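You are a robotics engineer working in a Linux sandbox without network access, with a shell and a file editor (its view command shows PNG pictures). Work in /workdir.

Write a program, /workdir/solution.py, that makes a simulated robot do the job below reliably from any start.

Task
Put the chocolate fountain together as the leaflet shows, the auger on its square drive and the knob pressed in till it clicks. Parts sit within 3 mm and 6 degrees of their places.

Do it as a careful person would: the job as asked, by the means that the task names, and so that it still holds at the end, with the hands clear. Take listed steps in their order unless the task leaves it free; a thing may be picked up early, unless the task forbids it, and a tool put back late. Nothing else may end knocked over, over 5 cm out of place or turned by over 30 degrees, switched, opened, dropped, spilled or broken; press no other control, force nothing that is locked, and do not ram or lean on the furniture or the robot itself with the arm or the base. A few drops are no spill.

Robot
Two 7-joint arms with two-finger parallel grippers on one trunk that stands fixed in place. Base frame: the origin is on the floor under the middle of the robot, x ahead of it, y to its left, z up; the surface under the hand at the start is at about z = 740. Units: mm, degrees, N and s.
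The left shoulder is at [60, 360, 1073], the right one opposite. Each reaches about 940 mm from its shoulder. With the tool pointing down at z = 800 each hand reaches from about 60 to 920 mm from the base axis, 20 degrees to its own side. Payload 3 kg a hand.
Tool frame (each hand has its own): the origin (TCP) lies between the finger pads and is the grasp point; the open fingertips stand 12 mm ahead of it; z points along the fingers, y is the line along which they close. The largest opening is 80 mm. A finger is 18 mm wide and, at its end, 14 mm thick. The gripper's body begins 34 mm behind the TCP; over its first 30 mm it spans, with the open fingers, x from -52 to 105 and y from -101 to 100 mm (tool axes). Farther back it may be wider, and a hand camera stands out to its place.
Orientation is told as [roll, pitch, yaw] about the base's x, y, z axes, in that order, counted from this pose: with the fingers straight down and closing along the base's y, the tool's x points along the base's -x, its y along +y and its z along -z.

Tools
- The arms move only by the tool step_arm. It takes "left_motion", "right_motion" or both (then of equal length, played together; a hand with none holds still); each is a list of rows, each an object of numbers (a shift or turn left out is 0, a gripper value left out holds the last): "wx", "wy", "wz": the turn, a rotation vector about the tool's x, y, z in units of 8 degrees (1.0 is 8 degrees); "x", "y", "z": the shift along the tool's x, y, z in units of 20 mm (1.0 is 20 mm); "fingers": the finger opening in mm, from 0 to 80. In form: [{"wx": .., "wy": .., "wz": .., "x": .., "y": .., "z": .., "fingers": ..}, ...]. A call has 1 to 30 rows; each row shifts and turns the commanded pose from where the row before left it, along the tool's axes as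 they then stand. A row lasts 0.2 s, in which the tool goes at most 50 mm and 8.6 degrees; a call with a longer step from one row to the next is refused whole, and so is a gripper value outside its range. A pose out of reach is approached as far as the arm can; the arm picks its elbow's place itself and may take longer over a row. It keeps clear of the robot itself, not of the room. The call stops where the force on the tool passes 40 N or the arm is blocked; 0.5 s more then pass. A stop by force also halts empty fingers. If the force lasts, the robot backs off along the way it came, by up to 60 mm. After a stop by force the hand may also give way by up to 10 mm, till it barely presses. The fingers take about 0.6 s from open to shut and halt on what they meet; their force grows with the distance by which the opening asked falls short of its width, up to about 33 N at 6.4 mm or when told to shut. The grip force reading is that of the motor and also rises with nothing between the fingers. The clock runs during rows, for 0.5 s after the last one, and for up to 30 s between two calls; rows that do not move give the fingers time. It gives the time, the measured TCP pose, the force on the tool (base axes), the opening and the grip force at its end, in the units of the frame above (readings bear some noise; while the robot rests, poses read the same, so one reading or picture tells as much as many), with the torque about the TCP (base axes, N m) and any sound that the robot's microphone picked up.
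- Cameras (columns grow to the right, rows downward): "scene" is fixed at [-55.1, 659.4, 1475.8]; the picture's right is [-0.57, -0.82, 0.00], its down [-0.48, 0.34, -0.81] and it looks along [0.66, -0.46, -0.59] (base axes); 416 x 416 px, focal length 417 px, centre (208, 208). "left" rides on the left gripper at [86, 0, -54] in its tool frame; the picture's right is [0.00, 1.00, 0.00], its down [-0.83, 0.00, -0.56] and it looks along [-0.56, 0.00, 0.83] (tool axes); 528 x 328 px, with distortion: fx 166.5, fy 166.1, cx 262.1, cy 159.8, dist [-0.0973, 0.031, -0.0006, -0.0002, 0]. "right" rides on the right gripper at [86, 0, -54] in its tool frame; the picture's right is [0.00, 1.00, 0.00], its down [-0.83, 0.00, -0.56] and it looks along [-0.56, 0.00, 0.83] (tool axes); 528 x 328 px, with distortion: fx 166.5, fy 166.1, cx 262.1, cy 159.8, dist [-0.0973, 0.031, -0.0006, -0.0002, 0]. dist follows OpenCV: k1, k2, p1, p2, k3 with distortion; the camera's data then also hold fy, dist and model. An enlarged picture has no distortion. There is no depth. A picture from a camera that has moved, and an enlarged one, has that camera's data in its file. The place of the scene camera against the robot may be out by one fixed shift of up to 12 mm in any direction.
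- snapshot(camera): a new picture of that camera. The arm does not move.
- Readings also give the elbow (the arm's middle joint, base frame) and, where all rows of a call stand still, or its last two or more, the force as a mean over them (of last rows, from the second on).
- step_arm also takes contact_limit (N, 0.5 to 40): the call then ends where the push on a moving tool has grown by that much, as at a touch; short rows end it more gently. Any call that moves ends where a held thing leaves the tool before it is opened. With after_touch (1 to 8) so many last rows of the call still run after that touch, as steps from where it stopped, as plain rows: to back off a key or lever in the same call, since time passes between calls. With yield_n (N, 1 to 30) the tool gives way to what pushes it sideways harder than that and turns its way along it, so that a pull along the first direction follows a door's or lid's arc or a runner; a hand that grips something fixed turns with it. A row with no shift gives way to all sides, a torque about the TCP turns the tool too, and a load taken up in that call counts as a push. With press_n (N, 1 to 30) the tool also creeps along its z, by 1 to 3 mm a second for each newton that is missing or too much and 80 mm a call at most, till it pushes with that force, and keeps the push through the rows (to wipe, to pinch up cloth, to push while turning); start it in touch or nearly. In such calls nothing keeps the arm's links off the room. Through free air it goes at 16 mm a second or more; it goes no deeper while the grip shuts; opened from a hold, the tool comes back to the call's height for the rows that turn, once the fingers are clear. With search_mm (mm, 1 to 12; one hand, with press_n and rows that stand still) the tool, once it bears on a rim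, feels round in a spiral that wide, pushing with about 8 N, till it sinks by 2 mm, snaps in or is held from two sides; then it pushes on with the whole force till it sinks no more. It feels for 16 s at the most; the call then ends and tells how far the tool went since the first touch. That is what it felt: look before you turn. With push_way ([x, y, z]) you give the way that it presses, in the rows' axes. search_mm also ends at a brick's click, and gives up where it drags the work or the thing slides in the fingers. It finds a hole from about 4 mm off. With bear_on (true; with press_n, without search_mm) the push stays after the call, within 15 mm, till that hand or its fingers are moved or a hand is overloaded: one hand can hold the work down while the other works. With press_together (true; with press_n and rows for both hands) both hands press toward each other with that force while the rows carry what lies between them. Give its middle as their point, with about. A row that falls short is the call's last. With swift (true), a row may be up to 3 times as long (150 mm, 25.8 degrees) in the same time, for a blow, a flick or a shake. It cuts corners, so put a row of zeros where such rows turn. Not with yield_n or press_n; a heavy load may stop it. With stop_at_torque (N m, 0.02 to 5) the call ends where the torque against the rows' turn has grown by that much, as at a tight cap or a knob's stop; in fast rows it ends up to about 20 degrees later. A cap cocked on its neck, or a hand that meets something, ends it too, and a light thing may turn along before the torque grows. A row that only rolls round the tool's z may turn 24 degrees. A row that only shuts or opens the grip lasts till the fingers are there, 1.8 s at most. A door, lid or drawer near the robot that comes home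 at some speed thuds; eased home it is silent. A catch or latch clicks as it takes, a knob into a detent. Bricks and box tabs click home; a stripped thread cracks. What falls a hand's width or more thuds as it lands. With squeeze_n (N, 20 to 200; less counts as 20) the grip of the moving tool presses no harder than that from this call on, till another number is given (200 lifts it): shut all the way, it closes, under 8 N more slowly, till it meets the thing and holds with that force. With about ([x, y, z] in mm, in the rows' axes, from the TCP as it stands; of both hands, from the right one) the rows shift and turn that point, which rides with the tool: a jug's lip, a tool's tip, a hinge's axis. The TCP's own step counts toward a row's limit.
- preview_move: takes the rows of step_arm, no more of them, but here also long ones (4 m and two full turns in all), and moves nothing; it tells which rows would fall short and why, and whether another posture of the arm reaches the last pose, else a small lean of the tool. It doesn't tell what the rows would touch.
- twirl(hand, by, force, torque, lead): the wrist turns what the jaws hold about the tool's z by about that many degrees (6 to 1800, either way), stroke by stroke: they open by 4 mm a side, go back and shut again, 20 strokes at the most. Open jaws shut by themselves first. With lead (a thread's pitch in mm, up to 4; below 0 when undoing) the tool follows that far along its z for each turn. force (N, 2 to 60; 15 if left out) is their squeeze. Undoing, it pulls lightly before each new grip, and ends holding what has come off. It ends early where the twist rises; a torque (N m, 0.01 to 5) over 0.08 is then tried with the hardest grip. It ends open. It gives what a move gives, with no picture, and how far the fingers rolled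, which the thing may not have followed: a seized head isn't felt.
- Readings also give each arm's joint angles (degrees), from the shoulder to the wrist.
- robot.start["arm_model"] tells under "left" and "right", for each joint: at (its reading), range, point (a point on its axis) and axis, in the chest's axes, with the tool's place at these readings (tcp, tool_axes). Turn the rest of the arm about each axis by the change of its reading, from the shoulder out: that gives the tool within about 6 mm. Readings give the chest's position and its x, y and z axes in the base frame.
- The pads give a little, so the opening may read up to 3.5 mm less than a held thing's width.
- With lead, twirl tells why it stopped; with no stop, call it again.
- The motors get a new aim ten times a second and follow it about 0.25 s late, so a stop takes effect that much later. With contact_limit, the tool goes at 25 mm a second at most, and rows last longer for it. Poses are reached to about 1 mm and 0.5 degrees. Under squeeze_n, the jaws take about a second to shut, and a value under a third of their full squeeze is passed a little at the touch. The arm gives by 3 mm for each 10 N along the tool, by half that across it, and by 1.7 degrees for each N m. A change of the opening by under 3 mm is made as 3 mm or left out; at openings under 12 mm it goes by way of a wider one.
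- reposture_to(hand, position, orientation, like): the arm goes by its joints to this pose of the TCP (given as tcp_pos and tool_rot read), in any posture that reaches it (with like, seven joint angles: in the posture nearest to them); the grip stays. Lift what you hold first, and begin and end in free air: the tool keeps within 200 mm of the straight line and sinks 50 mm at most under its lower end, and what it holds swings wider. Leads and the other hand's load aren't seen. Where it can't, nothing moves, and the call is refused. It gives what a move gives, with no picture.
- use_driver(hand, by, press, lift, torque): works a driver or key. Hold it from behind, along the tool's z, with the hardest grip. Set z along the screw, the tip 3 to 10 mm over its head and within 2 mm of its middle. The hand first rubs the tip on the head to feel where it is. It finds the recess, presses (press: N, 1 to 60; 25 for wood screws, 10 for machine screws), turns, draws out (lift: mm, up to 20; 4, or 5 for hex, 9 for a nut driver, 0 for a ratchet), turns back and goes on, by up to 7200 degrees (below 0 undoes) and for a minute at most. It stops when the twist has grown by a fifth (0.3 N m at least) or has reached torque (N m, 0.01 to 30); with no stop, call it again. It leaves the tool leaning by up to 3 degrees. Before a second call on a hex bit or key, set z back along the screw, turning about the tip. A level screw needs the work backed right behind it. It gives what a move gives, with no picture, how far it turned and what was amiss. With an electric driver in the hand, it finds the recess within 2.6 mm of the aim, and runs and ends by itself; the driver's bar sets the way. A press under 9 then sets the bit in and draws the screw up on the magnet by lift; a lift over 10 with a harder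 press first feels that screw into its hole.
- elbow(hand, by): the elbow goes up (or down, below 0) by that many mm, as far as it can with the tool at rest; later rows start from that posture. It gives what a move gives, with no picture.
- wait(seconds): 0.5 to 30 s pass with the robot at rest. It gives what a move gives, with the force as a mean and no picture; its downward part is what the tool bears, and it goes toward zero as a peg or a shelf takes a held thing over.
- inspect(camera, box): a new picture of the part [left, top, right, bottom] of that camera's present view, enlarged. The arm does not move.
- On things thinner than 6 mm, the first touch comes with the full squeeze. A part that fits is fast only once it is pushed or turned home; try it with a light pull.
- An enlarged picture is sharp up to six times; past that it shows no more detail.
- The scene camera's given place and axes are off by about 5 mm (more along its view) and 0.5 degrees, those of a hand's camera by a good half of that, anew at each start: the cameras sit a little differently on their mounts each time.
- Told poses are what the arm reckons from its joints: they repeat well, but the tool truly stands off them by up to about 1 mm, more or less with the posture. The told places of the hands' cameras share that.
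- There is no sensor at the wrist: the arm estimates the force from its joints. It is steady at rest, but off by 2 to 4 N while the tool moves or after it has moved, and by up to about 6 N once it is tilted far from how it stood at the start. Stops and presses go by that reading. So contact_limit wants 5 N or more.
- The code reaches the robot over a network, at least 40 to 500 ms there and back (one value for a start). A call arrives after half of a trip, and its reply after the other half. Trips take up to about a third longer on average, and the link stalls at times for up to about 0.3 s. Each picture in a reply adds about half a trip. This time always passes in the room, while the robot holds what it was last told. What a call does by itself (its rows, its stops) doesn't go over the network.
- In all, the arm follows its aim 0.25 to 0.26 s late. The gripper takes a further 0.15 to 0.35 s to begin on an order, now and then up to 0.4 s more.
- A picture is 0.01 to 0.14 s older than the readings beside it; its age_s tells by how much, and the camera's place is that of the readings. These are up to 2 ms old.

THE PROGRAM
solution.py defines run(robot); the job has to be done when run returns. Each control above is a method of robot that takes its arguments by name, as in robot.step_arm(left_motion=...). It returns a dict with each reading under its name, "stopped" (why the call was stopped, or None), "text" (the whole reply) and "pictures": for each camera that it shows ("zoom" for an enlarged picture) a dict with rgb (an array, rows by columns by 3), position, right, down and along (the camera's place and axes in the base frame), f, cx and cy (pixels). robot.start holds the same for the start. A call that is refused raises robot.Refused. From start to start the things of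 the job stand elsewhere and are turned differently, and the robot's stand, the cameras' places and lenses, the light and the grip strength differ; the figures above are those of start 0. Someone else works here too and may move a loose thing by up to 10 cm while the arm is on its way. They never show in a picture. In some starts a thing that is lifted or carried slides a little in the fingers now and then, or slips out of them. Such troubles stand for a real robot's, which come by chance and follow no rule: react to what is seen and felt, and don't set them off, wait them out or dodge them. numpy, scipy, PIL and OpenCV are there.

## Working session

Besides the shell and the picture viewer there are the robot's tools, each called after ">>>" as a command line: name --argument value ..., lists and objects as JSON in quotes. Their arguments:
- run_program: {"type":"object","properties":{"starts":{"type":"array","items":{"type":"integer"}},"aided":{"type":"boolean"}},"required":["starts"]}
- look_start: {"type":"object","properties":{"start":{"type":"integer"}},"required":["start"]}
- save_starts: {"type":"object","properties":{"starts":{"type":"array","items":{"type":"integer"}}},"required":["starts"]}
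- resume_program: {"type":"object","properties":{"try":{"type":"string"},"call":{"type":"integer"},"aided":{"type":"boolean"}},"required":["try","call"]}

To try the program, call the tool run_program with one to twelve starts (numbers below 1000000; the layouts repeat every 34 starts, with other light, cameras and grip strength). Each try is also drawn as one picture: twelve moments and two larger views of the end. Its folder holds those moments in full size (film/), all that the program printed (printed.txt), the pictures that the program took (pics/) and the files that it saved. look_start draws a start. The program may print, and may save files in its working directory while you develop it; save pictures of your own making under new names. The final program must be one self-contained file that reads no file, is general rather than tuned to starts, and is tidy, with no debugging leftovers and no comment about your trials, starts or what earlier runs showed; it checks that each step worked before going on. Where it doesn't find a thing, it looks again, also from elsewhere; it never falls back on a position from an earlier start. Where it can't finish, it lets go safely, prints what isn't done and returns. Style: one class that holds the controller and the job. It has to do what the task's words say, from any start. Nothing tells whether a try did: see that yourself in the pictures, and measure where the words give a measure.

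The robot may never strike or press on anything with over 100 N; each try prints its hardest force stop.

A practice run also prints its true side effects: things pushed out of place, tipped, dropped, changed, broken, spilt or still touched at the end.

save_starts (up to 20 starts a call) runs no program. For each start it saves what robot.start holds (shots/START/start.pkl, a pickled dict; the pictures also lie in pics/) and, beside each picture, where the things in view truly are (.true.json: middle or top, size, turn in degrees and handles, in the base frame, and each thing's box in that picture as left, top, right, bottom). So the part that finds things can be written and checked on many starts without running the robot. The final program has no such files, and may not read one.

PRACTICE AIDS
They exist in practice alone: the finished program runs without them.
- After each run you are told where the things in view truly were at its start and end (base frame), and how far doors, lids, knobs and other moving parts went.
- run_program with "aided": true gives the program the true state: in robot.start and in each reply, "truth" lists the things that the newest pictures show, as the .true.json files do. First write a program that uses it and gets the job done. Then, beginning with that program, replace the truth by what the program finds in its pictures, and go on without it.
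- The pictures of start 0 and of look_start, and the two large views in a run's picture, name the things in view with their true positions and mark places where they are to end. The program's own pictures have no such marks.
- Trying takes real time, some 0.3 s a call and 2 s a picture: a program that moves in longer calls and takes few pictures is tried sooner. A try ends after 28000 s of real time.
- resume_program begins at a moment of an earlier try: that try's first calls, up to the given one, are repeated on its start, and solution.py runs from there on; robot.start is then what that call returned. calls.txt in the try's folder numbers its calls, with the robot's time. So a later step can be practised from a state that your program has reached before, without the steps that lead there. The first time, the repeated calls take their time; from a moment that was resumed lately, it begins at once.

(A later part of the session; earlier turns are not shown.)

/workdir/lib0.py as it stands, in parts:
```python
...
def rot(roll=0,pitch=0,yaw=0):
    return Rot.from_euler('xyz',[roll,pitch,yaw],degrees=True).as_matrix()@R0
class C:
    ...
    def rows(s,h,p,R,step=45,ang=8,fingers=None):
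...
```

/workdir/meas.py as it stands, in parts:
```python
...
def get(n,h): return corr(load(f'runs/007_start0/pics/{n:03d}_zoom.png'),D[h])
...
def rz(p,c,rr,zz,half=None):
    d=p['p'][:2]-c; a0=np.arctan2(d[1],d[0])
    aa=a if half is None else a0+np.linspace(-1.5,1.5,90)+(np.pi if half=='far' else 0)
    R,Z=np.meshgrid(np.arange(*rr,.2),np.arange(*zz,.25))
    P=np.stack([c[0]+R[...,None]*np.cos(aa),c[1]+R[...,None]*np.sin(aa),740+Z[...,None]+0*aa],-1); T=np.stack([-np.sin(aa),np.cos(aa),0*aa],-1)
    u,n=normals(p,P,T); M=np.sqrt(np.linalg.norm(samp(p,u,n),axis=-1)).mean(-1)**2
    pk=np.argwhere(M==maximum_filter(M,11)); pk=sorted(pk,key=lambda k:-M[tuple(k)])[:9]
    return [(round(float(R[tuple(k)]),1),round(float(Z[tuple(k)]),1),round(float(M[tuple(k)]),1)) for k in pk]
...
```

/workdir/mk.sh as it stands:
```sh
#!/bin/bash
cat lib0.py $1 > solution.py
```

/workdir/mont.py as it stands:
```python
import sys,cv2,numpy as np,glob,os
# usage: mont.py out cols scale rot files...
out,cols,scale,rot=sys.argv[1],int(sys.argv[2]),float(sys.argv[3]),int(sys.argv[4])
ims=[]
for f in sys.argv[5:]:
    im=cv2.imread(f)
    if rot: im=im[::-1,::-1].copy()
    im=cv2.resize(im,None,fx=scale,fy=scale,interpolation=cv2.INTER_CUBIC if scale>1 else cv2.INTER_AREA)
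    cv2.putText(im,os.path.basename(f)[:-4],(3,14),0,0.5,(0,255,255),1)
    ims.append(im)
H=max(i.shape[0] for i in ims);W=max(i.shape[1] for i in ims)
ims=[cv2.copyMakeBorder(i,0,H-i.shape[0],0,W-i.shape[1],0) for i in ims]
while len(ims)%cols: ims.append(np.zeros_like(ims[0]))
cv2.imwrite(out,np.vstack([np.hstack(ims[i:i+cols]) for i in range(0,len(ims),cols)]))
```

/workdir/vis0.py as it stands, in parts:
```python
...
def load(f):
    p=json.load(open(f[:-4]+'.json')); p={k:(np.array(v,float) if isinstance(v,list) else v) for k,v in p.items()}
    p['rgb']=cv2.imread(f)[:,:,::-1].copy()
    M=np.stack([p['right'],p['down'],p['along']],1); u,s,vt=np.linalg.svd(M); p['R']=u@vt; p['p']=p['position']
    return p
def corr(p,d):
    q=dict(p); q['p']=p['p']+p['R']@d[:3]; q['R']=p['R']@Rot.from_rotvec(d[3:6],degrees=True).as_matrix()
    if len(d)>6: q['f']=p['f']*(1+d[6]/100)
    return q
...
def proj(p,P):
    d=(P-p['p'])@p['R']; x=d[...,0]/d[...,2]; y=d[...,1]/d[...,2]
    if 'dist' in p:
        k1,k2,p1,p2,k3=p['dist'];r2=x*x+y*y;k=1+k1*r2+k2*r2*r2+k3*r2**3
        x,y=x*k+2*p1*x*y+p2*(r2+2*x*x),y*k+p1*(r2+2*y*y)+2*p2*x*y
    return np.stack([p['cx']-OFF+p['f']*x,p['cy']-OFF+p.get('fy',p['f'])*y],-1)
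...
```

```bash
cd /workdir; python3 - <<'E'
from meas import *
def hit(p,u,v,n,d):
    ray=p['R']@np.array([(u+.5-p['cx'])/p['f'],(v+.5-p['cy'])/p['f'],1]); n=np.array(n,float)
    return (p['p']+ray*(d-p['p']@n)/(ray@n)).round(1)
def un(u,v,ox=0,oy=0,s=1.5): return 527-((u-ox+.5)/s-.5),327-((v-oy+.5)/s-.5)
p=get(31,'l')
print('auger top',[hit(p,*un(u,v,792,492),(1,0,0),789.5) for u,v in ((1171,545),(1138,572),(1205,572),(1156,546),(1186,546),(1243,658),(1097,718),(1100,825),(1103,928))])
p=get(33,'l')
print('auger hub',[hit(p,*un(u,v,0,984),(1,0,0),789.5) for u,v in ((302,1272),(448,1272),(305,1450),(444,1450),(301,1027),(301,1128),(302,1225))])
p=get(14,'l')
print('drive',[hit(p,*un(u,v,792,984),(1,0,0),612.5-4) for u,v in ((1127,1081),(1224,1081),(1131,1282),(1222,1282))],[hit(p,*un(u,v,792,984),(0,0,1),817) for u,v in ((1147,998),(1207,998),(1146,1041),(1207,1041))])
p=get(13,'l'); print(rz(p,np.array([612.4,76.3]),(40,80),(0,60),'near'));print(rz(p,np.array([612.4,76.3]),(40,80),(0,60),'far'))
p=get(27,'l'); print('kstand',[hit(p,*un(u,v,792,0),(0,0,1),760) for u,v in ((1016,71),(1339,71),(977,362),(1373,362),(1137,202),(1217,202))])
p=corr(load('runs/005_start0/pics/003_zoom.png'),D['l'])
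print('leaflet foot',[hit(p,*un(u,v,792,0),(0,0,1),741) for u,v in ((912,422),(1366,425))],'top',[hit(p,*un(u,v,792,0),(0,0,1),1005) for u,v in ((1200,92),(1340,92))],'wall',[hit(p,*un(u,v,792,0),(0,0,1),740) for u,v in ((880,303),(1500,303))])
p=get(24,'l')
from scipy.optimize import minimize
def kn(v,parts=False):
    c=np.array([v[0],v[1],751]); ax=-np.array([np.cos(np.radians(v[2])),np.sin(np.radians(v[2])),0]); e1=np.array([0,0,1.]); e2=np.cross(ax,e1)
    out=[]
    for r,z in ((11,v[3]),(v[4],v[5]),(v[6],0),(11,v[7]),(v[4],v[3])):
        out.append(c+(z-19.5)*ax+r*(np.cos(a)[:,None]*e1+np.sin(a)[:,None]*e2))
    return out
im=cv2.resize(np.clip(p['rgb'][:,:,::-1]*2.2,0,255).astype(np.uint8),None,fx=3,fy=3,interpolation=cv2.INTER_CUBIC)
for P in kn([749,486.2,-163,11,6,1.2,4.8,36]):
    for u in (proj(p,P[::3])+.5)*3-.5: cv2.circle(im,(int(u[0]),int(u[1])),1,(0,255,0),-1)
cv2.imwrite('pics/m.png',im[100:900,400:1200])
E
```

```text
auger top [array([789.5, 204.3, 911.9]), array([789.5, 208.7, 908.5]), array([789.5, 199.7, 908.6]), array([789.5, 206.3, 911.8]), array([789.5, 202.3, 911.8]), array([789.5, 194.2, 897.6]), array([789.5, 214.5, 889.3]), array([789.5, 214.2, 874.2]), array([789.5, 213.9, 858.9])]
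auger hub [array([789.5, 214.2, 791.6]), array([789.5, 193.8, 791.9]), array([789.5, 214. , 761.2]), array([789.5, 193.6, 761.5]), array([789.5, 214. , 828.9]), array([789.5, 214.1, 814.1]), array([789.5, 214.1, 799.2])]
drive [array([608.5,  80.5, 814.3]), array([608.5,  72.5, 814.3]), array([608.5,  80.6, 790.6]), array([608.5,  72.4, 790.7])] [array([615.5,  78.9, 817. ]), array([615.6,  73.9, 817. ]), array([610.3,  79. , 817. ]), array([610.3,  73.9, 817. ])]
[(50.0, 50.5, 11.2), (70.6, 50.0, 9.5), (50.0, 58.5, 9.4), (48.0, 58.8, 7.3), (45.4, 52.0, 7.1), (77.2, 30.0, 4.7), (40.4, 1.2, 4.6), (58.6, 30.2, 4.5), (43.0, 5.5, 4.5)]
[(69.8, 49.8, 17.9), (50.0, 58.5, 10.0), (45.6, 50.5, 9.9), (78.8, 35.5, 5.9), (53.2, 43.8, 5.3), (53.4, 34.2, 3.2), (75.2, 25.5, 3.1), (79.8, 22.0, 3.1), (57.6, 30.5, 3.0)]
kstand [array([795.1, 425.5, 760. ]), array([795.3, 366. , 760. ]), array([735.6, 425.2, 760. ]), array([735.8, 365.8, 760. ]), array([765.3, 402.2, 760. ]), array([765.4, 388.8, 760. ])]
leaflet foot [array([854.1, 573.5, 741. ]), array([853.3, 152.6, 741. ])] top [array([1006.3,  307.9, 1005. ]), array([1011.6,  178.4, 1005. ])] wall [array([1057.2,  732.2,  740. ]), array([1064.7, -106.3,  740. ])]
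```

View /workdir/pics/m.png

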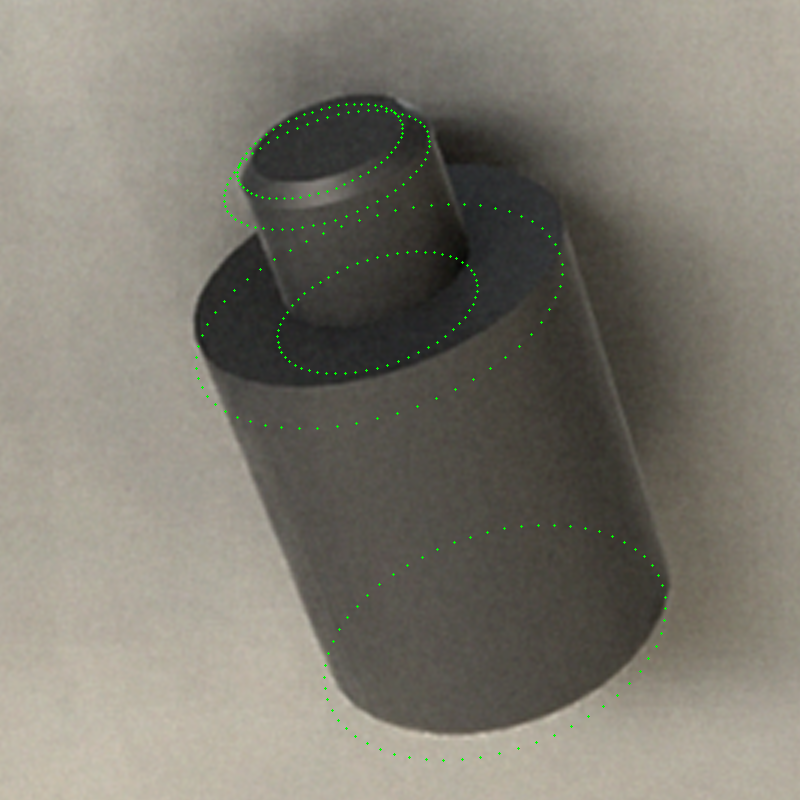

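```bash
cd /workdir; python3 - <<'E'
import pickle,numpy as np
for i in (0,1,5,9,14,20):
    s=pickle.load(open(f'shots/{i}/start.pkl','rb')); m=s['arm_model']
    p=s['pictures']['left']
    print(m['left']['point'][1],m['right']['point'][1],(p['position']-s['left_tcp_pos']).round(1),p['along'],p['f'],p['fy'],p['cx'],p['cy'],p['dist'],p['rgb'].shape)
E
cat > e4.py <<'E'
def run(robot):
    c=C(robot)
    T={}
    def both(pl,pr,R):
        a=c.rows('left',pl,R);b=c.rows('right',pr,R)
        n=max(len(a),len(b))+1
        c.last=robot.step_arm(left_motion=a+[{}]*(n-len(a)),right_motion=b+[{}]*(n-len(b)))
        for h in ('left','right'):
            r=robot.snapshot(camera=h)
            for t in r['truth']: T[t['name']]=t
    both([640,400,1050],[640,-130,1050],rot(0,12,0))
    both([640,150,1050],[640,-380,1050],rot(0,12,0))
    import json
    json.dump(T,open('truth.json','w'))
E
./mk.sh e4.py
```

```text
[60.0, 360.0, 0.0] [60.0, -360.0, 0.0] [-85.7  -0.2  53.5] [ 5.622e-01  2.000e-04 -8.271e-01] 166.5 166.1 262.1 159.8 [-0.0973  0.031  -0.0006 -0.0002  0.    ] (328, 528, 3)
[60.0, 360.0, 0.0] [60.0, -360.0, 0.0] [-86.3  -0.3  53.6] [ 5.620e-01  1.000e-04 -8.271e-01] 166.5 166.1 262.1 159.8 [-0.0973  0.031  -0.0006 -0.0002  0.    ] (328, 528, 3)
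[60.0, 360.0, 0.0] [60.0, -360.0, 0.0] [-86.1   0.2  53.4] [ 5.632e-01 -2.000e-04 -8.263e-01] 166.5 166.1 262.1 159.8 [-0.0973  0.031  -0.0006 -0.0002  0.    ] (328, 528, 3)
[60.0, 360.0, 0.0] [60.0, -360.0, 0.0] [-86.5   0.3  53.3] [ 0.5621  0.001  -0.8271] 166.5 166.1 262.1 159.8 [-0.0973  0.031  -0.0006 -0.0002  0.    ] (328, 528, 3)
[60.0, 360.0, 0.0] [60.0, -360.0, 0.0] [-86.2   0.2  53.5] [ 5.624e-01  1.000e-04 -8.270e-01] 166.5 166.1 262.1 159.8 [-0.0973  0.031  -0.0006 -0.0002  0.    ] (328, 528, 3)
[60.0, 360.0, 0.0] [60.0, -360.0, 0.0] [-86.   -0.2  53.7] [ 0.5621 -0.0013 -0.827 ] 166.5 166.1 262.1 159.8 [-0.0973  0.031  -0.0006 -0.0002  0.    ] (328, 528, 3)
```

>>> run_program --starts '[1,2,3,4,5,6,7,8,9,10,11,12]' --aided true

```text
start 1: the program ran to its end; ended at 7 s after 6 calls; force stops 0; side effects: none; picture: runs/009_start1/film.png
truly, at the start (base frame, mm): fountain base middle [651.0, -120.0, 778.0], turned -92.0 degrees; fountain basin middle [467.0, 127.0, 757.0], turned -21.0 degrees; auger middle [750.0, 35.0, 837.0], turned -77.0 degrees; fountain column middle [803.0, -180.0, 824.0], turned -80.0 degrees; large fountain tier middle [455.0, -237.0, 756.0], turned 63.0 degrees; middle fountain tier middle [925.0, -291.0, 756.0], turned -123.0 degrees; small fountain tier middle [682.0, -442.0, 756.0], turned 105.0 degrees; fountain crown middle [655.0, 163.0, 753.0], turned -15.0 degrees; crown knob middle [782.0, 340.0, 751.0], turned -126.0 degrees; auger stand middle [750.0, 35.0, 761.0], turned -77.0 degrees; knob stand middle [727.0, 299.0, 750.0], turned -103.0 degrees; leaflet middle [949.0, 183.0, 873.0], turned -89.0 degrees
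truly, at the end (base frame, mm): fountain base middle [651.0, -120.0, 778.0], turned -92.0 degrees; fountain basin middle [467.0, 127.0, 757.0], turned -21.0 degrees; auger middle [750.0, 35.0, 837.0], turned -77.0 degrees; fountain column middle [803.0, -180.0, 824.0], turned -80.0 degrees; large fountain tier middle [455.0, -237.0, 756.0], turned 63.0 degrees; middle fountain tier middle [925.0, -291.0, 756.0], turned -123.0 degrees; small fountain tier middle [682.0, -442.0, 756.0], turned 105.0 degrees; fountain crown middle [655.0, 163.0, 753.0], turned -15.0 degrees; crown knob middle [782.0, 340.0, 751.0], turned -126.0 degrees; auger stand middle [750.0, 35.0, 761.0], turned -77.0 degrees; knob stand middle [727.0, 299.0, 750.0], turned -103.0 degrees; leaflet middle [949.0, 183.0, 873.0], turned -89.0 degrees

start 2: the program ran to its end; ended at 7 s after 6 calls; force stops 0; side effects: none; picture: runs/009_start2/film.png
truly, at the start (base frame, mm): fountain base middle [534.0, 6.0, 778.0], turned 90.0 degrees; fountain basin middle [602.0, 213.0, 757.0], turned -80.0 degrees; auger middle [761.0, 181.0, 837.0], turned -93.0 degrees; fountain column middle [872.0, -72.0, 824.0], turned -10.0 degrees; large fountain tier middle [615.0, -175.0, 756.0], turned -95.0 degrees; middle fountain tier middle [843.0, -218.0, 756.0], turned 122.0 degrees; small fountain tier middle [682.0, -333.0, 756.0], turned -154.0 degrees; fountain crown middle [677.0, 370.0, 753.0], turned 86.0 degrees; crown knob middle [785.0, 268.0, 751.0], turned -74.0 degrees; auger stand middle [761.0, 181.0, 761.0], turned -93.0 degrees; knob stand middle [765.0, 345.0, 750.0], turned -90.0 degrees
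truly, at the end (base frame, mm): fountain base middle [534.0, 6.0, 778.0], turned 90.0 degrees; fountain basin middle [602.0, 213.0, 757.0], turned -80.0 degrees; auger middle [761.0, 181.0, 837.0], turned -93.0 degrees; fountain column middle [872.0, -72.0, 824.0], turned -10.0 degrees; large fountain tier middle [615.0, -175.0, 756.0], turned -95.0 degrees; middle fountain tier middle [843.0, -218.0, 756.0], turned 122.0 degrees; small fountain tier middle [682.0, -333.0, 756.0], turned -154.0 degrees; fountain crown middle [677.0, 370.0, 753.0], turned 86.0 degrees; crown knob middle [785.0, 268.0, 751.0], turned -74.0 degrees; auger stand middle [761.0, 181.0, 761.0], turned -93.0 degrees; knob stand middle [765.0, 345.0, 750.0], turned -90.0 degrees; leaflet middle [944.0, 308.0, 873.0], turned -91.0 degrees

start 3: the program ran to its end; ended at 5 s after 6 calls; force stops 0; side effects: none; picture: runs/009_start3/film.png
truly, at the start (base frame, mm): fountain base middle [672.0, -72.0, 778.0], turned -86.0 degrees; fountain basin middle [542.0, 156.0, 757.0], turned 169.0 degrees; auger middle [785.0, 87.0, 837.0], turned -74.0 degrees; fountain column middle [825.0, -138.0, 824.0], turned -170.0 degrees; large fountain tier middle [546.0, -252.0, 756.0], turned 170.0 degrees; middle fountain tier middle [815.0, -293.0, 756.0], turned -27.0 degrees; small fountain tier middle [599.0, -422.0, 756.0], turned 131.0 degrees; fountain crown middle [761.0, 186.0, 753.0], turned -80.0 degrees; crown knob middle [690.0, 106.0, 751.0], turned 0.0 degrees; knob stand middle [765.0, 295.0, 750.0], turned -90.0 degrees; auger stand middle [785.0, 87.0, 761.0], turned -74.0 degrees; leaflet middle [951.0, 234.0, 873.0], turned -90.0 degrees
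truly, at the end (base frame, mm): fountain base middle [672.0, -72.0, 778.0], turned -86.0 degrees; fountain basin middle [542.0, 156.0, 757.0], turned 169.0 degrees; auger middle [785.0, 87.0, 837.0], turned -74.0 degrees; fountain column middle [825.0, -138.0, 824.0], turned -170.0 degrees; large fountain tier middle [546.0, -252.0, 756.0], turned 170.0 degrees; middle fountain tier middle [815.0, -293.0, 756.0], turned -27.0 degrees; small fountain tier middle [599.0, -422.0, 756.0], turned 131.0 degrees; fountain crown middle [761.0, 186.0, 753.0], turned -80.0 degrees; crown knob middle [690.0, 106.0, 751.0], turned 0.0 degrees; auger stand middle [785.0, 87.0, 761.0], turned -74.0 degrees; knob stand middle [765.0, 295.0, 750.0], turned -90.0 degrees; leaflet middle [951.0, 234.0, 873.0], turned -90.0 degrees

start 4: the program ran to its end; ended at 6 s after 6 calls; force stops 0; side effects: none; picture: runs/009_start4/film.png
truly, at the start (base frame, mm): fountain base middle [549.0, 24.0, 778.0], turned -95.0 degrees; fountain basin middle [579.0, 285.0, 757.0], turned 74.0 degrees; auger middle [763.0, 132.0, 837.0], turned -67.0 degrees; fountain column middle [833.0, -310.0, 824.0], turned 161.0 degrees; large fountain tier middle [677.0, -177.0, 756.0], turned -146.0 degrees; middle fountain tier middle [886.0, -177.0, 756.0], turned 32.0 degrees; small fountain tier middle [718.0, -462.0, 756.0], turned 105.0 degrees; fountain crown middle [782.0, -35.0, 753.0], turned -92.0 degrees; crown knob middle [770.0, 393.0, 751.0], turned -102.0 degrees; knob stand middle [765.0, 295.0, 750.0], turned -90.0 degrees; auger stand middle [763.0, 132.0, 761.0], turned -67.0 degrees; leaflet middle [954.0, 220.0, 873.0], turned -90.0 degrees
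truly, at the end (base frame, mm): fountain base middle [549.0, 24.0, 778.0], turned -95.0 degrees; fountain basin middle [579.0, 285.0, 757.0], turned 74.0 degrees; auger middle [763.0, 132.0, 837.0], turned -67.0 degrees; fountain column middle [833.0, -310.0, 824.0], turned 161.0 degrees; large fountain tier middle [677.0, -177.0, 756.0], turned -146.0 degrees; middle fountain tier middle [886.0, -177.0, 756.0], turned 32.0 degrees; small fountain tier middle [718.0, -462.0, 756.0], turned 105.0 degrees; fountain crown middle [782.0, -35.0, 753.0], turned -92.0 degrees; crown knob middle [770.0, 393.0, 751.0], turned -102.0 degrees; auger stand middle [763.0, 132.0, 761.0], turned -67.0 degrees; knob stand middle [765.0, 295.0, 750.0], turned -90.0 degrees; leaflet middle [954.0, 220.0, 873.0], turned -90.0 degrees

start 5: the program ran to its end; ended at 5 s after 6 calls; force stops 0; side effects: none; picture: runs/009_start5/film.png
truly, at the start (base frame, mm): fountain base middle [557.0, -4.0, 778.0], turned 95.0 degrees; fountain basin middle [498.0, 243.0, 757.0], turned -177.0 degrees; auger middle [701.0, 182.0, 837.0], turned -90.0 degrees; fountain column middle [724.0, 18.0, 824.0], turned -159.0 degrees; large fountain tier middle [599.0, -216.0, 756.0], turned -127.0 degrees; middle fountain tier middle [796.0, -231.0, 756.0], turned 162.0 degrees; small fountain tier middle [695.0, -436.0, 756.0], turned -79.0 degrees; fountain crown middle [830.0, -74.0, 753.0], turned -123.0 degrees; crown knob middle [773.0, 423.0, 751.0], turned 105.0 degrees; auger stand middle [701.0, 182.0, 761.0], turned -90.0 degrees; knob stand middle [765.0, 345.0, 750.0], turned -90.0 degrees
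truly, at the end (base frame, mm): fountain base middle [557.0, -4.0, 778.0], turned 95.0 degrees; fountain basin middle [498.0, 243.0, 757.0], turned -177.0 degrees; auger middle [701.0, 182.0, 837.0], turned -90.0 degrees; fountain column middle [724.0, 18.0, 824.0], turned -159.0 degrees; large fountain tier middle [599.0, -216.0, 756.0], turned -127.0 degrees; middle fountain tier middle [796.0, -231.0, 756.0], turned 162.0 degrees; small fountain tier middle [695.0, -436.0, 756.0], turned -79.0 degrees; fountain crown middle [830.0, -74.0, 753.0], turned -123.0 degrees; crown knob middle [773.0, 423.0, 751.0], turned 105.0 degrees; auger stand middle [701.0, 182.0, 761.0], turned -90.0 degrees; knob stand middle [765.0, 345.0, 750.0], turned -90.0 degrees; leaflet middle [954.0, 270.0, 873.0], turned -90.0 degrees

start 6: the program ran to its end; ended at 5 s after 6 calls; force stops 0; side effects: none; picture: runs/009_start6/film.png
truly, at the start (base frame, mm): fountain base middle [694.0, -59.0, 778.0], turned -89.0 degrees; fountain basin middle [584.0, 173.0, 757.0], turned 103.0 degrees; auger middle [844.0, 14.0, 837.0], turned -100.0 degrees; fountain column middle [727.0, -213.0, 824.0], turned 3.0 degrees; large fountain tier middle [504.0, -129.0, 756.0], turned 103.0 degrees; middle fountain tier middle [873.0, -338.0, 756.0], turned 21.0 degrees; small fountain tier middle [605.0, -375.0, 756.0], turned -131.0 degrees; fountain crown middle [828.0, 204.0, 753.0], turned 43.0 degrees; crown knob middle [818.0, 342.0, 751.0], turned -170.0 degrees; knob stand middle [815.0, 295.0, 750.0], turned -90.0 degrees; auger stand middle [844.0, 14.0, 761.0], turned -100.0 degrees; leaflet middle [1004.0, 220.0, 873.0], turned -90.0 degrees
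truly, at the end (base frame, mm): fountain base middle [694.0, -59.0, 778.0], turned -89.0 degrees; fountain basin middle [584.0, 173.0, 757.0], turned 103.0 degrees; auger middle [844.0, 14.0, 837.0], turned -100.0 degrees; fountain column middle [727.0, -213.0, 824.0], turned 3.0 degrees; large fountain tier middle [504.0, -129.0, 756.0], turned 103.0 degrees; middle fountain tier middle [873.0, -338.0, 756.0], turned 21.0 degrees; small fountain tier middle [605.0, -375.0, 756.0], turned -131.0 degrees; fountain crown middle [828.0, 204.0, 753.0], turned 43.0 degrees; crown knob middle [818.0, 342.0, 751.0], turned -170.0 degrees; knob stand middle [815.0, 295.0, 750.0], turned -90.0 degrees; auger stand middle [844.0, 14.0, 761.0], turned -100.0 degrees; leaflet middle [1004.0, 220.0, 873.0], turned -90.0 degrees

start 7: the program ran to its end; ended at 5 s after 6 calls; force stops 0; side effects: none; picture: runs/009_start7/film.png
truly, at the start (base frame, mm): fountain base middle [646.0, 41.0, 778.0], turned 5.0 degrees; fountain basin middle [530.0, 282.0, 757.0], turned 65.0 degrees; auger middle [796.0, 169.0, 837.0], turned -98.0 degrees; fountain column middle [761.0, -112.0, 824.0], turned -103.0 degrees; large fountain tier middle [543.0, -157.0, 756.0], turned -91.0 degrees; middle fountain tier middle [804.0, -230.0, 756.0], turned -12.0 degrees; small fountain tier middle [872.0, -30.0, 756.0], turned 68.0 degrees; fountain crown middle [804.0, 309.0, 753.0], turned -103.0 degrees; crown knob middle [724.0, 227.0, 751.0], turned 2.0 degrees; knob stand middle [765.0, 395.0, 750.0], turned -90.0 degrees; auger stand middle [796.0, 169.0, 761.0], turned -98.0 degrees; leaflet middle [954.0, 320.0, 873.0], turned -90.0 degrees
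truly, at the end (base frame, mm): fountain base middle [646.0, 41.0, 778.0], turned 5.0 degrees; fountain basin middle [530.0, 282.0, 757.0], turned 65.0 degrees; auger middle [796.0, 169.0, 837.0], turned -98.0 degrees; fountain column middle [761.0, -112.0, 824.0], turned -103.0 degrees; large fountain tier middle [543.0, -157.0, 756.0], turned -91.0 degrees; middle fountain tier middle [804.0, -230.0, 756.0], turned -12.0 degrees; small fountain tier middle [872.0, -30.0, 756.0], turned 68.0 degrees; fountain crown middle [804.0, 309.0, 753.0], turned -103.0 degrees; crown knob middle [724.0, 227.0, 751.0], turned 2.0 degrees; auger stand middle [796.0, 169.0, 761.0], turned -98.0 degrees; knob stand middle [765.0, 395.0, 750.0], turned -90.0 degrees; leaflet middle [954.0, 320.0, 873.0], turned -90.0 degrees

start 8: the program ran to its end; ended at 6 s after 6 calls; force stops 0; side effects: none; picture: runs/009_start8/film.png
truly, at the start (base frame, mm): fountain base middle [559.0, 0.0, 778.0], turned 150.0 degrees; fountain basin middle [575.0, 217.0, 757.0], turned -178.0 degrees; auger middle [788.0, 130.0, 837.0], turned -94.0 degrees; fountain column middle [744.0, 25.0, 824.0], turned 52.0 degrees; large fountain tier middle [582.0, -208.0, 756.0], turned -18.0 degrees; middle fountain tier middle [806.0, -292.0, 756.0], turned 135.0 degrees; small fountain tier middle [530.0, -366.0, 756.0], turned 101.0 degrees; fountain crown middle [716.0, 230.0, 753.0], turned 0.0 degrees; crown knob middle [661.0, 344.0, 751.0], turned -96.0 degrees; auger stand middle [788.0, 130.0, 761.0], turned -94.0 degrees; knob stand middle [765.0, 345.0, 750.0], turned -90.0 degrees
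truly, at the end (base frame, mm): fountain base middle [559.0, 0.0, 778.0], turned 150.0 degrees; fountain basin middle [575.0, 217.0, 757.0], turned -178.0 degrees; auger middle [788.0, 130.0, 837.0], turned -94.0 degrees; fountain column middle [744.0, 25.0, 824.0], turned 52.0 degrees; large fountain tier middle [582.0, -208.0, 756.0], turned -18.0 degrees; middle fountain tier middle [806.0, -292.0, 756.0], turned 135.0 degrees; small fountain tier middle [530.0, -366.0, 756.0], turned 101.0 degrees; fountain crown middle [716.0, 230.0, 753.0], turned 0.0 degrees; crown knob middle [661.0, 344.0, 751.0], turned -96.0 degrees; auger stand middle [788.0, 130.0, 761.0], turned -94.0 degrees; knob stand middle [765.0, 345.0, 750.0], turned -90.0 degrees; leaflet middle [947.0, 284.0, 873.0], turned -91.0 degrees

start 9: the program ran to its end; ended at 5 s after 6 calls; force stops 0; side effects: none; picture: runs/009_start9/film.png
truly, at the start (base frame, mm): fountain base middle [503.0, 128.0, 778.0], turned 149.0 degrees; fountain basin middle [611.0, 380.0, 757.0], turned 96.0 degrees; auger middle [721.0, 195.0, 837.0], turned -93.0 degrees; fountain column middle [615.0, -211.0, 824.0], turned -91.0 degrees; large fountain tier middle [484.0, -94.0, 756.0], turned -5.0 degrees; middle fountain tier middle [778.0, -34.0, 756.0], turned 5.0 degrees; small fountain tier middle [594.0, -332.0, 756.0], turned -88.0 degrees; fountain crown middle [802.0, 96.0, 753.0], turned 59.0 degrees; crown knob middle [811.0, 363.0, 751.0], turned 159.0 degrees; auger stand middle [721.0, 195.0, 761.0], turned -93.0 degrees
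truly, at the end (base frame, mm): fountain base middle [503.0, 128.0, 778.0], turned 149.0 degrees; fountain basin middle [611.0, 380.0, 757.0], turned 96.0 degrees; auger middle [721.0, 195.0, 837.0], turned -93.0 degrees; fountain column middle [615.0, -211.0, 824.0], turned -91.0 degrees; large fountain tier middle [484.0, -94.0, 756.0], turned -5.0 degrees; middle fountain tier middle [778.0, -34.0, 756.0], turned 5.0 degrees; small fountain tier middle [594.0, -332.0, 756.0], turned -88.0 degrees; fountain crown middle [802.0, 96.0, 753.0], turned 59.0 degrees; crown knob middle [811.0, 363.0, 751.0], turned 159.0 degrees; auger stand middle [721.0, 195.0, 761.0], turned -93.0 degrees; chocolate drops tub middle [975.0, -500.0, 795.0], turned -90.0 degrees; knob stand middle [765.0, 445.0, 750.0], turned -90.0 degrees; leaflet middle [954.0, 370.0, 873.0], turned -90.0 degrees

start 10: the program ran to its end; ended at 5 s after 6 calls; force stops 0; side effects: none; picture: runs/009_start10/film.png
truly, at the start (base frame, mm): fountain base middle [630.0, -70.0, 778.0], turned -176.0 degrees; fountain basin middle [501.0, 187.0, 757.0], turned -6.0 degrees; auger middle [769.0, 93.0, 837.0], turned -103.0 degrees; fountain column middle [773.0, -95.0, 824.0], turned -103.0 degrees; large fountain tier middle [593.0, -301.0, 756.0], turned -88.0 degrees; middle fountain tier middle [879.0, -335.0, 756.0], turned 12.0 degrees; small fountain tier middle [722.0, -460.0, 756.0], turned -150.0 degrees; fountain crown middle [797.0, 206.0, 753.0], turned 168.0 degrees; crown knob middle [704.0, 202.0, 751.0], turned 163.0 degrees; auger stand middle [769.0, 93.0, 761.0], turned -103.0 degrees; knob stand middle [765.0, 295.0, 750.0], turned -90.0 degrees
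truly, at the end (base frame, mm): fountain base middle [630.0, -70.0, 778.0], turned -176.0 degrees; fountain basin middle [501.0, 187.0, 757.0], turned -6.0 degrees; auger middle [769.0, 93.0, 837.0], turned -103.0 degrees; fountain column middle [773.0, -95.0, 824.0], turned -103.0 degrees; large fountain tier middle [593.0, -301.0, 756.0], turned -88.0 degrees; middle fountain tier middle [879.0, -335.0, 756.0], turned 12.0 degrees; small fountain tier middle [722.0, -460.0, 756.0], turned -150.0 degrees; fountain crown middle [797.0, 206.0, 753.0], turned 168.0 degrees; crown knob middle [704.0, 202.0, 751.0], turned 163.0 degrees; auger stand middle [769.0, 93.0, 761.0], turned -103.0 degrees; knob stand middle [765.0, 295.0, 750.0], turned -90.0 degrees; leaflet middle [954.0, 220.0, 873.0], turned -90.0 degrees

start 11: the program ran to its end; ended at 5 s after 6 calls; force stops 0; side effects: none; picture: runs/009_start11/film.png
truly, at the start (base frame, mm): fountain base middle [513.0, 119.0, 778.0], turned -11.0 degrees; fountain basin middle [470.0, 372.0, 757.0], turned 26.0 degrees; auger middle [793.0, 232.0, 837.0], turned -81.0 degrees; fountain column middle [670.0, 247.0, 824.0], turned 129.0 degrees; large fountain tier middle [723.0, 51.0, 756.0], turned -158.0 degrees; middle fountain tier middle [880.0, -139.0, 756.0], turned 163.0 degrees; small fountain tier middle [566.0, -140.0, 756.0], turned -126.0 degrees; fountain crown middle [725.0, 334.0, 753.0], turned 13.0 degrees; crown knob middle [713.0, 544.0, 751.0], turned -39.0 degrees; knob stand middle [679.0, 489.0, 750.0], turned -70.0 degrees
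truly, at the end (base frame, mm): fountain base middle [513.0, 119.0, 778.0], turned -11.0 degrees; fountain basin middle [470.0, 372.0, 757.0], turned 26.0 degrees; auger middle [793.0, 232.0, 837.0], turned -81.0 degrees; fountain column middle [670.0, 247.0, 824.0], turned 129.0 degrees; large fountain tier middle [723.0, 51.0, 756.0], turned -158.0 degrees; middle fountain tier middle [880.0, -139.0, 756.0], turned 163.0 degrees; small fountain tier middle [566.0, -140.0, 756.0], turned -126.0 degrees; fountain crown middle [725.0, 334.0, 753.0], turned 13.0 degrees; crown knob middle [713.0, 544.0, 751.0], turned -39.0 degrees; auger stand middle [793.0, 232.0, 761.0], turned -81.0 degrees; chocolate drops tub middle [975.0, -500.0, 795.0], turned -90.0 degrees; leaflet middle [954.0, 370.0, 873.0], turned -90.0 degrees

start 12: the program ran to its end; ended at 4 s after 6 calls; force stops 0; side effects: none; picture: runs/009_start12/film.png
truly, at the start (base frame, mm): fountain base middle [546.0, 214.0, 778.0], turned -170.0 degrees; fountain basin middle [481.0, 459.0, 757.0], turned 18.0 degrees; auger middle [702.0, 264.0, 837.0], turned -76.0 degrees; fountain column middle [932.0, 123.0, 824.0], turned -21.0 degrees; large fountain tier middle [613.0, 4.0, 756.0], turned 100.0 degrees; middle fountain tier middle [792.0, 31.0, 756.0], turned -119.0 degrees; small fountain tier middle [582.0, -211.0, 756.0], turned -165.0 degrees; fountain crown middle [774.0, 164.0, 753.0], turned -171.0 degrees; crown knob middle [802.0, 230.0, 751.0], turned -179.0 degrees; auger stand middle [702.0, 264.0, 761.0], turned -76.0 degrees
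truly, at the end (base frame, mm): fountain base middle [546.0, 214.0, 778.0], turned -170.0 degrees; fountain basin middle [481.0, 459.0, 757.0], turned 18.0 degrees; auger middle [702.0, 264.0, 837.0], turned -76.0 degrees; fountain column middle [932.0, 123.0, 824.0], turned -21.0 degrees; large fountain tier middle [613.0, 4.0, 756.0], turned 100.0 degrees; middle fountain tier middle [792.0, 31.0, 756.0], turned -119.0 degrees; small fountain tier middle [582.0, -211.0, 756.0], turned -165.0 degrees; fountain crown middle [774.0, 164.0, 753.0], turned -171.0 degrees; crown knob middle [802.0, 230.0, 751.0], turned -179.0 degrees; auger stand middle [702.0, 264.0, 761.0], turned -76.0 degrees; chocolate drops tub middle [975.0, -400.0, 795.0], turned -90.0 degrees
```

```bash
cd /workdir; ls runs/009_start12 runs/009_start12/pics; grep -A13 "^12 " layouts.txt | cut -c1-110; grep -i "tub" layouts.txt; grep leaflet layouts.txt | awk '{print $2,$3,$8}' | tr '\n' ';'; python3 mont.py pics/m.png 3 1.1 1 runs/009_start12/pics/00[1-9]*t.png runs/009_start11/pics/00[1-9]*t.png runs/009_start12/pics/000_scene.png
```

```text
runs/009_start12:
calls.txt
film
film.png
pics
printed.txt
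solution.py
truth.json

runs/009_start12/pics:
000_left.json
000_left.png
000_right.json
000_right.png
000_scene.json
000_scene.png
002_left.json
002_left.png
003_right.json
003_right.png
005_left.json
005_left.png
006_right.json
006_right.png
12 [525.6, 343.5, 1099.5] [611.1, -142.0, 1046.2] [0.0, -0.0, 1072.9] [  42.4  751.5 1381.9]
     fountain base [546.0, 214.0, 778.0] [156.0, 156.0, 77.0] -170.0 0 [740.0, 817.0]
     fountain basin [481.0, 459.0, 757.0] [176.0, 176.0, 34.0] 18.0 0 [740.0, 774.0]
     auger [702.0, 264.0, 837.0] [20.0, 20.0, 150.0] -76.0 0 [762.0, 912.0]
     fountain column [932.0, 123.0, 824.0] [51.0, 51.0, 168.0] -21.0 0 [740.0, 908.0]
     large fountain tier [613.0, 4.0, 756.0] [136.0, 136.0, 32.0] 100.0 0 [740.0, 772.0]
     middle fountain tier [792.0, 31.0, 756.0] [112.0, 112.0, 32.0] -119.0 0 [740.0, 772.0]
     small fountain tier [582.0, -211.0, 756.0] [88.0, 88.0, 32.0] -165.0 0 [740.0, 772.0]
     fountain crown [774.0, 164.0, 753.0] [56.0, 56.0, 27.0] -171.0 0 [740.0, 767.0]
     crown knob [802.0, 230.0, 751.0] [22.0, 22.0, 39.0] -179.0 90 [740.0, 762.0]
     auger stand [702.0, 264.0, 761.0] [80.0, 80.0, 42.0] -76.0 0 [740.0, 782.0]
13 [633.4, 104.7, 1051.9] [460.5, -341.2, 1014.5] [0.1, -0.0, 1073.1] [ 348.1  994.9 1842. ]
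     fountain base [581.0, -47.0, 778.0] [156.0, 156.0, 77.0] 180.0 0 [740.0, 817.0]
     fountain basin [643.0, 255.0, 757.0] [176.0, 176.0, 34.0] -156.0 0 [740.0, 774.0]
[949.0, 183.0, -89.0;[951.0, 234.0, -90.0;[954.0, 220.0, -90.0;[1004.0, 220.0, -90.0;[954.0, 320.0, -90.0;[996.0, 220.0, -91.0;[945.0, 282.0, -91.0;[954.0, 220.0, -90.0;[954.0, 220.0, -90.0;
```

View /workdir/pics/m.png

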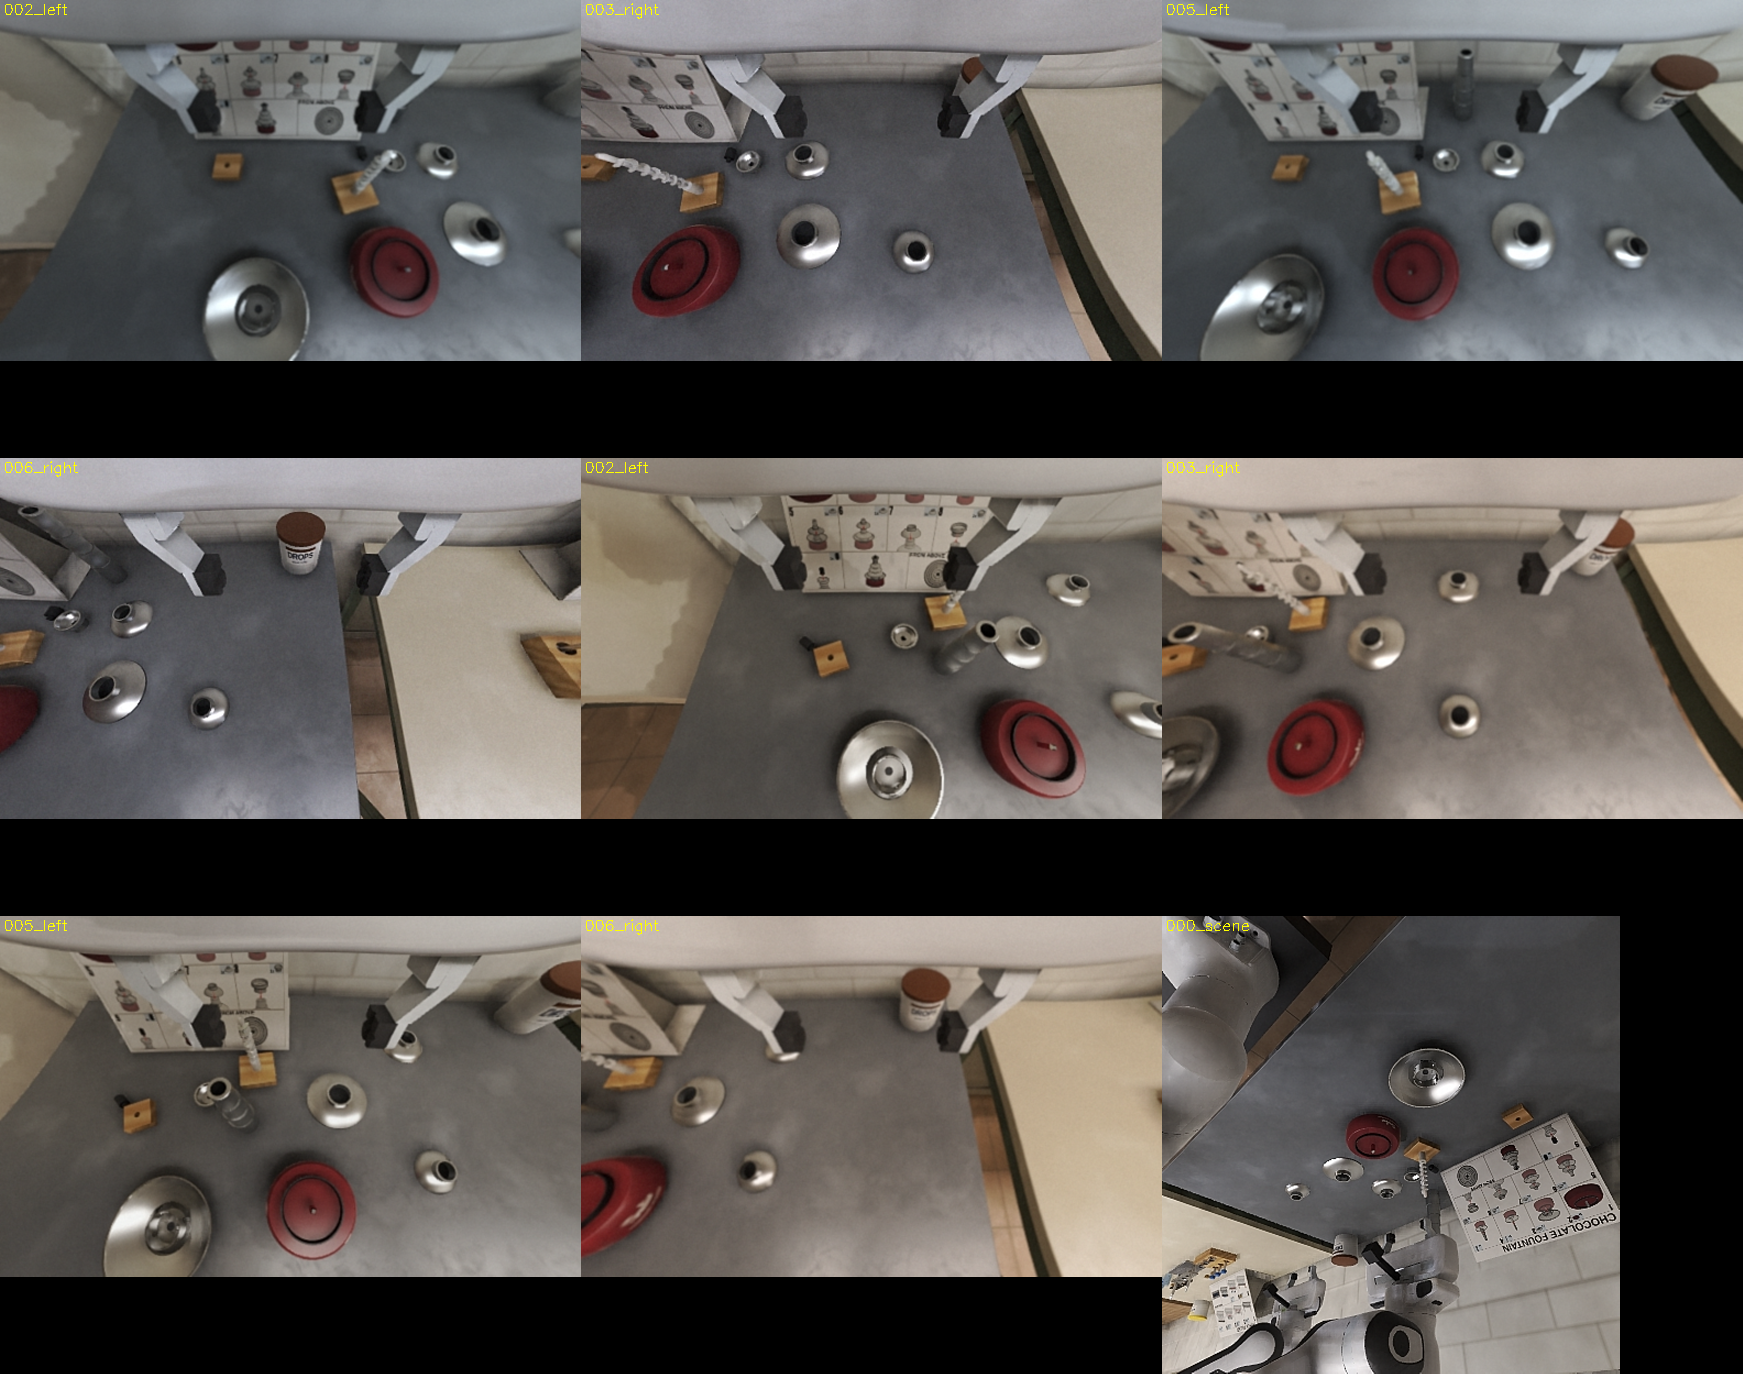

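```bash
cd /workdir; cat > lay.py <<'E'
import json,numpy as np,glob
NAMES={'fountain base':'base','fountain basin':'basin','auger':'auger','fountain column':'column','large fountain tier':'large tier','middle fountain tier':'middle tier','small fountain tier':'small tier','fountain crown':'crown','crown knob':'knob','auger stand':'auger stand','knob stand':'knob stand','leaflet':'leaflet','chocolate drops tub':'tub'}
def layout(i):
    T={}
    for c in ['scene','left','right']:
        for x in json.load(open(f'/workdir/shots/{i}/pics/000_{c}.true.json'))['things']: T[NAMES[x['name']]]=x
    for f in glob.glob(f'/workdir/runs/*_start{i}/truth.json'):
        for x in json.load(open(f)).values(): T[NAMES[x['name']]]=x
    return T
if __name__=='__main__':
    for i in range(25):
        T=layout(i)
        print(i,' '.join(f"{k[:2]+k[-2:]}({v['centre'][0]:.0f},{v['centre'][1]:.0f})" for k,v in T.items() if k in('column','middle tier','small tier','crown','knob stand','auger','leaflet','tub')))
    print(layout(9)['tub'])
E
python3 lay.py
```

```text
0 auer(789,203) comn(779,-116) mier(765,-271) smer(562,-349) crwn(791,-1) knnd(765,395)
1 auer(750,35) comn(803,-180) mier(925,-291) smer(682,-442) crwn(655,163) knnd(727,299) leet(949,183)
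2 auer(761,181) comn(872,-72) mier(843,-218) smer(682,-333) crwn(677,370) knnd(765,345) leet(944,308)
3 auer(785,87) comn(825,-138) mier(815,-293) smer(599,-422) crwn(761,186) knnd(765,295) leet(951,234)
4 auer(763,132) comn(833,-310) mier(886,-177) smer(718,-462) crwn(782,-35) knnd(765,295) leet(954,220)
5 auer(701,182) comn(724,18) mier(796,-231) smer(695,-436) crwn(830,-74) knnd(765,345) leet(954,270)
6 auer(844,14) comn(727,-213) mier(873,-338) smer(605,-375) crwn(828,204) knnd(815,295) leet(1004,220)
7 auer(796,169) comn(761,-112) mier(804,-230) smer(872,-30) crwn(804,309) knnd(765,395) leet(954,320)
8 auer(788,130) comn(744,25) mier(806,-292) smer(530,-366) crwn(716,230) knnd(765,345) leet(947,284)
9 auer(721,195) comn(615,-211) mier(778,-34) smer(594,-332) crwn(802,96) knnd(765,445) leet(954,370) tuub(975,-500)
10 auer(769,93) comn(773,-95) mier(879,-335) smer(722,-460) crwn(797,206) knnd(765,295) leet(954,220)
11 auer(793,232) comn(670,247) mier(880,-139) smer(566,-140) crwn(725,334) knnd(679,489) leet(954,370) tuub(975,-500)
12 auer(702,264) comn(932,123) mier(792,31) smer(582,-211) crwn(774,164) knnd(765,545) leet(945,434) tuub(975,-400)
13 auer(771,51) comn(858,-73) mier(894,-441) smer(601,-444) crwn(793,437) knnd(815,295) leet(996,220)
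14 auer(783,138) comn(755,-128) mier(894,-247) smer(571,-336) crwn(760,-35)
15 auer(769,141) comn(892,-157) mier(800,-370) smer(595,-452) crwn(778,-65) knnd(765,295)
16 auer(764,307) comn(727,97) mier(870,-78) smer(446,-264) crwn(839,60) knnd(765,445)
17 auer(794,192) comn(874,60) mier(856,-119) smer(720,-258) crwn(774,19) knnd(765,445)
18 auer(778,108) comn(741,-160) mier(810,-376) smer(627,-387) crwn(793,263) knnd(765,345) leet(945,282)
19 auer(774,90) comn(781,-144) mier(924,-285) smer(679,-361) crwn(668,219) knnd(765,345)
20 auer(786,94) comn(857,-370) mier(885,-231) smer(659,-456) crwn(787,-107) knnd(791,275) leet(954,220)
21 auer(783,196) comn(865,-54) mier(784,-222) smer(577,-417) crwn(797,39) knnd(765,395)
22 auer(794,72) comn(742,-176) mier(924,-283) smer(564,-473) crwn(668,127) knnd(765,295) leet(954,220)
23 auer(720,168) comn(798,-441) mier(883,-215) smer(495,-453) crwn(821,144)
24 auer(753,98) comn(780,-3) mier(941,-264) smer(744,-132) crwn(774,193) knnd(765,345)
{'name': 'chocolate drops tub', 'centre': [975.0, -500.0, 795.0], 'size': [114.0, 111.0, 110.0], 'yaw': -90.0, 'tilt': 0, 'foot_top_z': [740.0, 850.0]}
```

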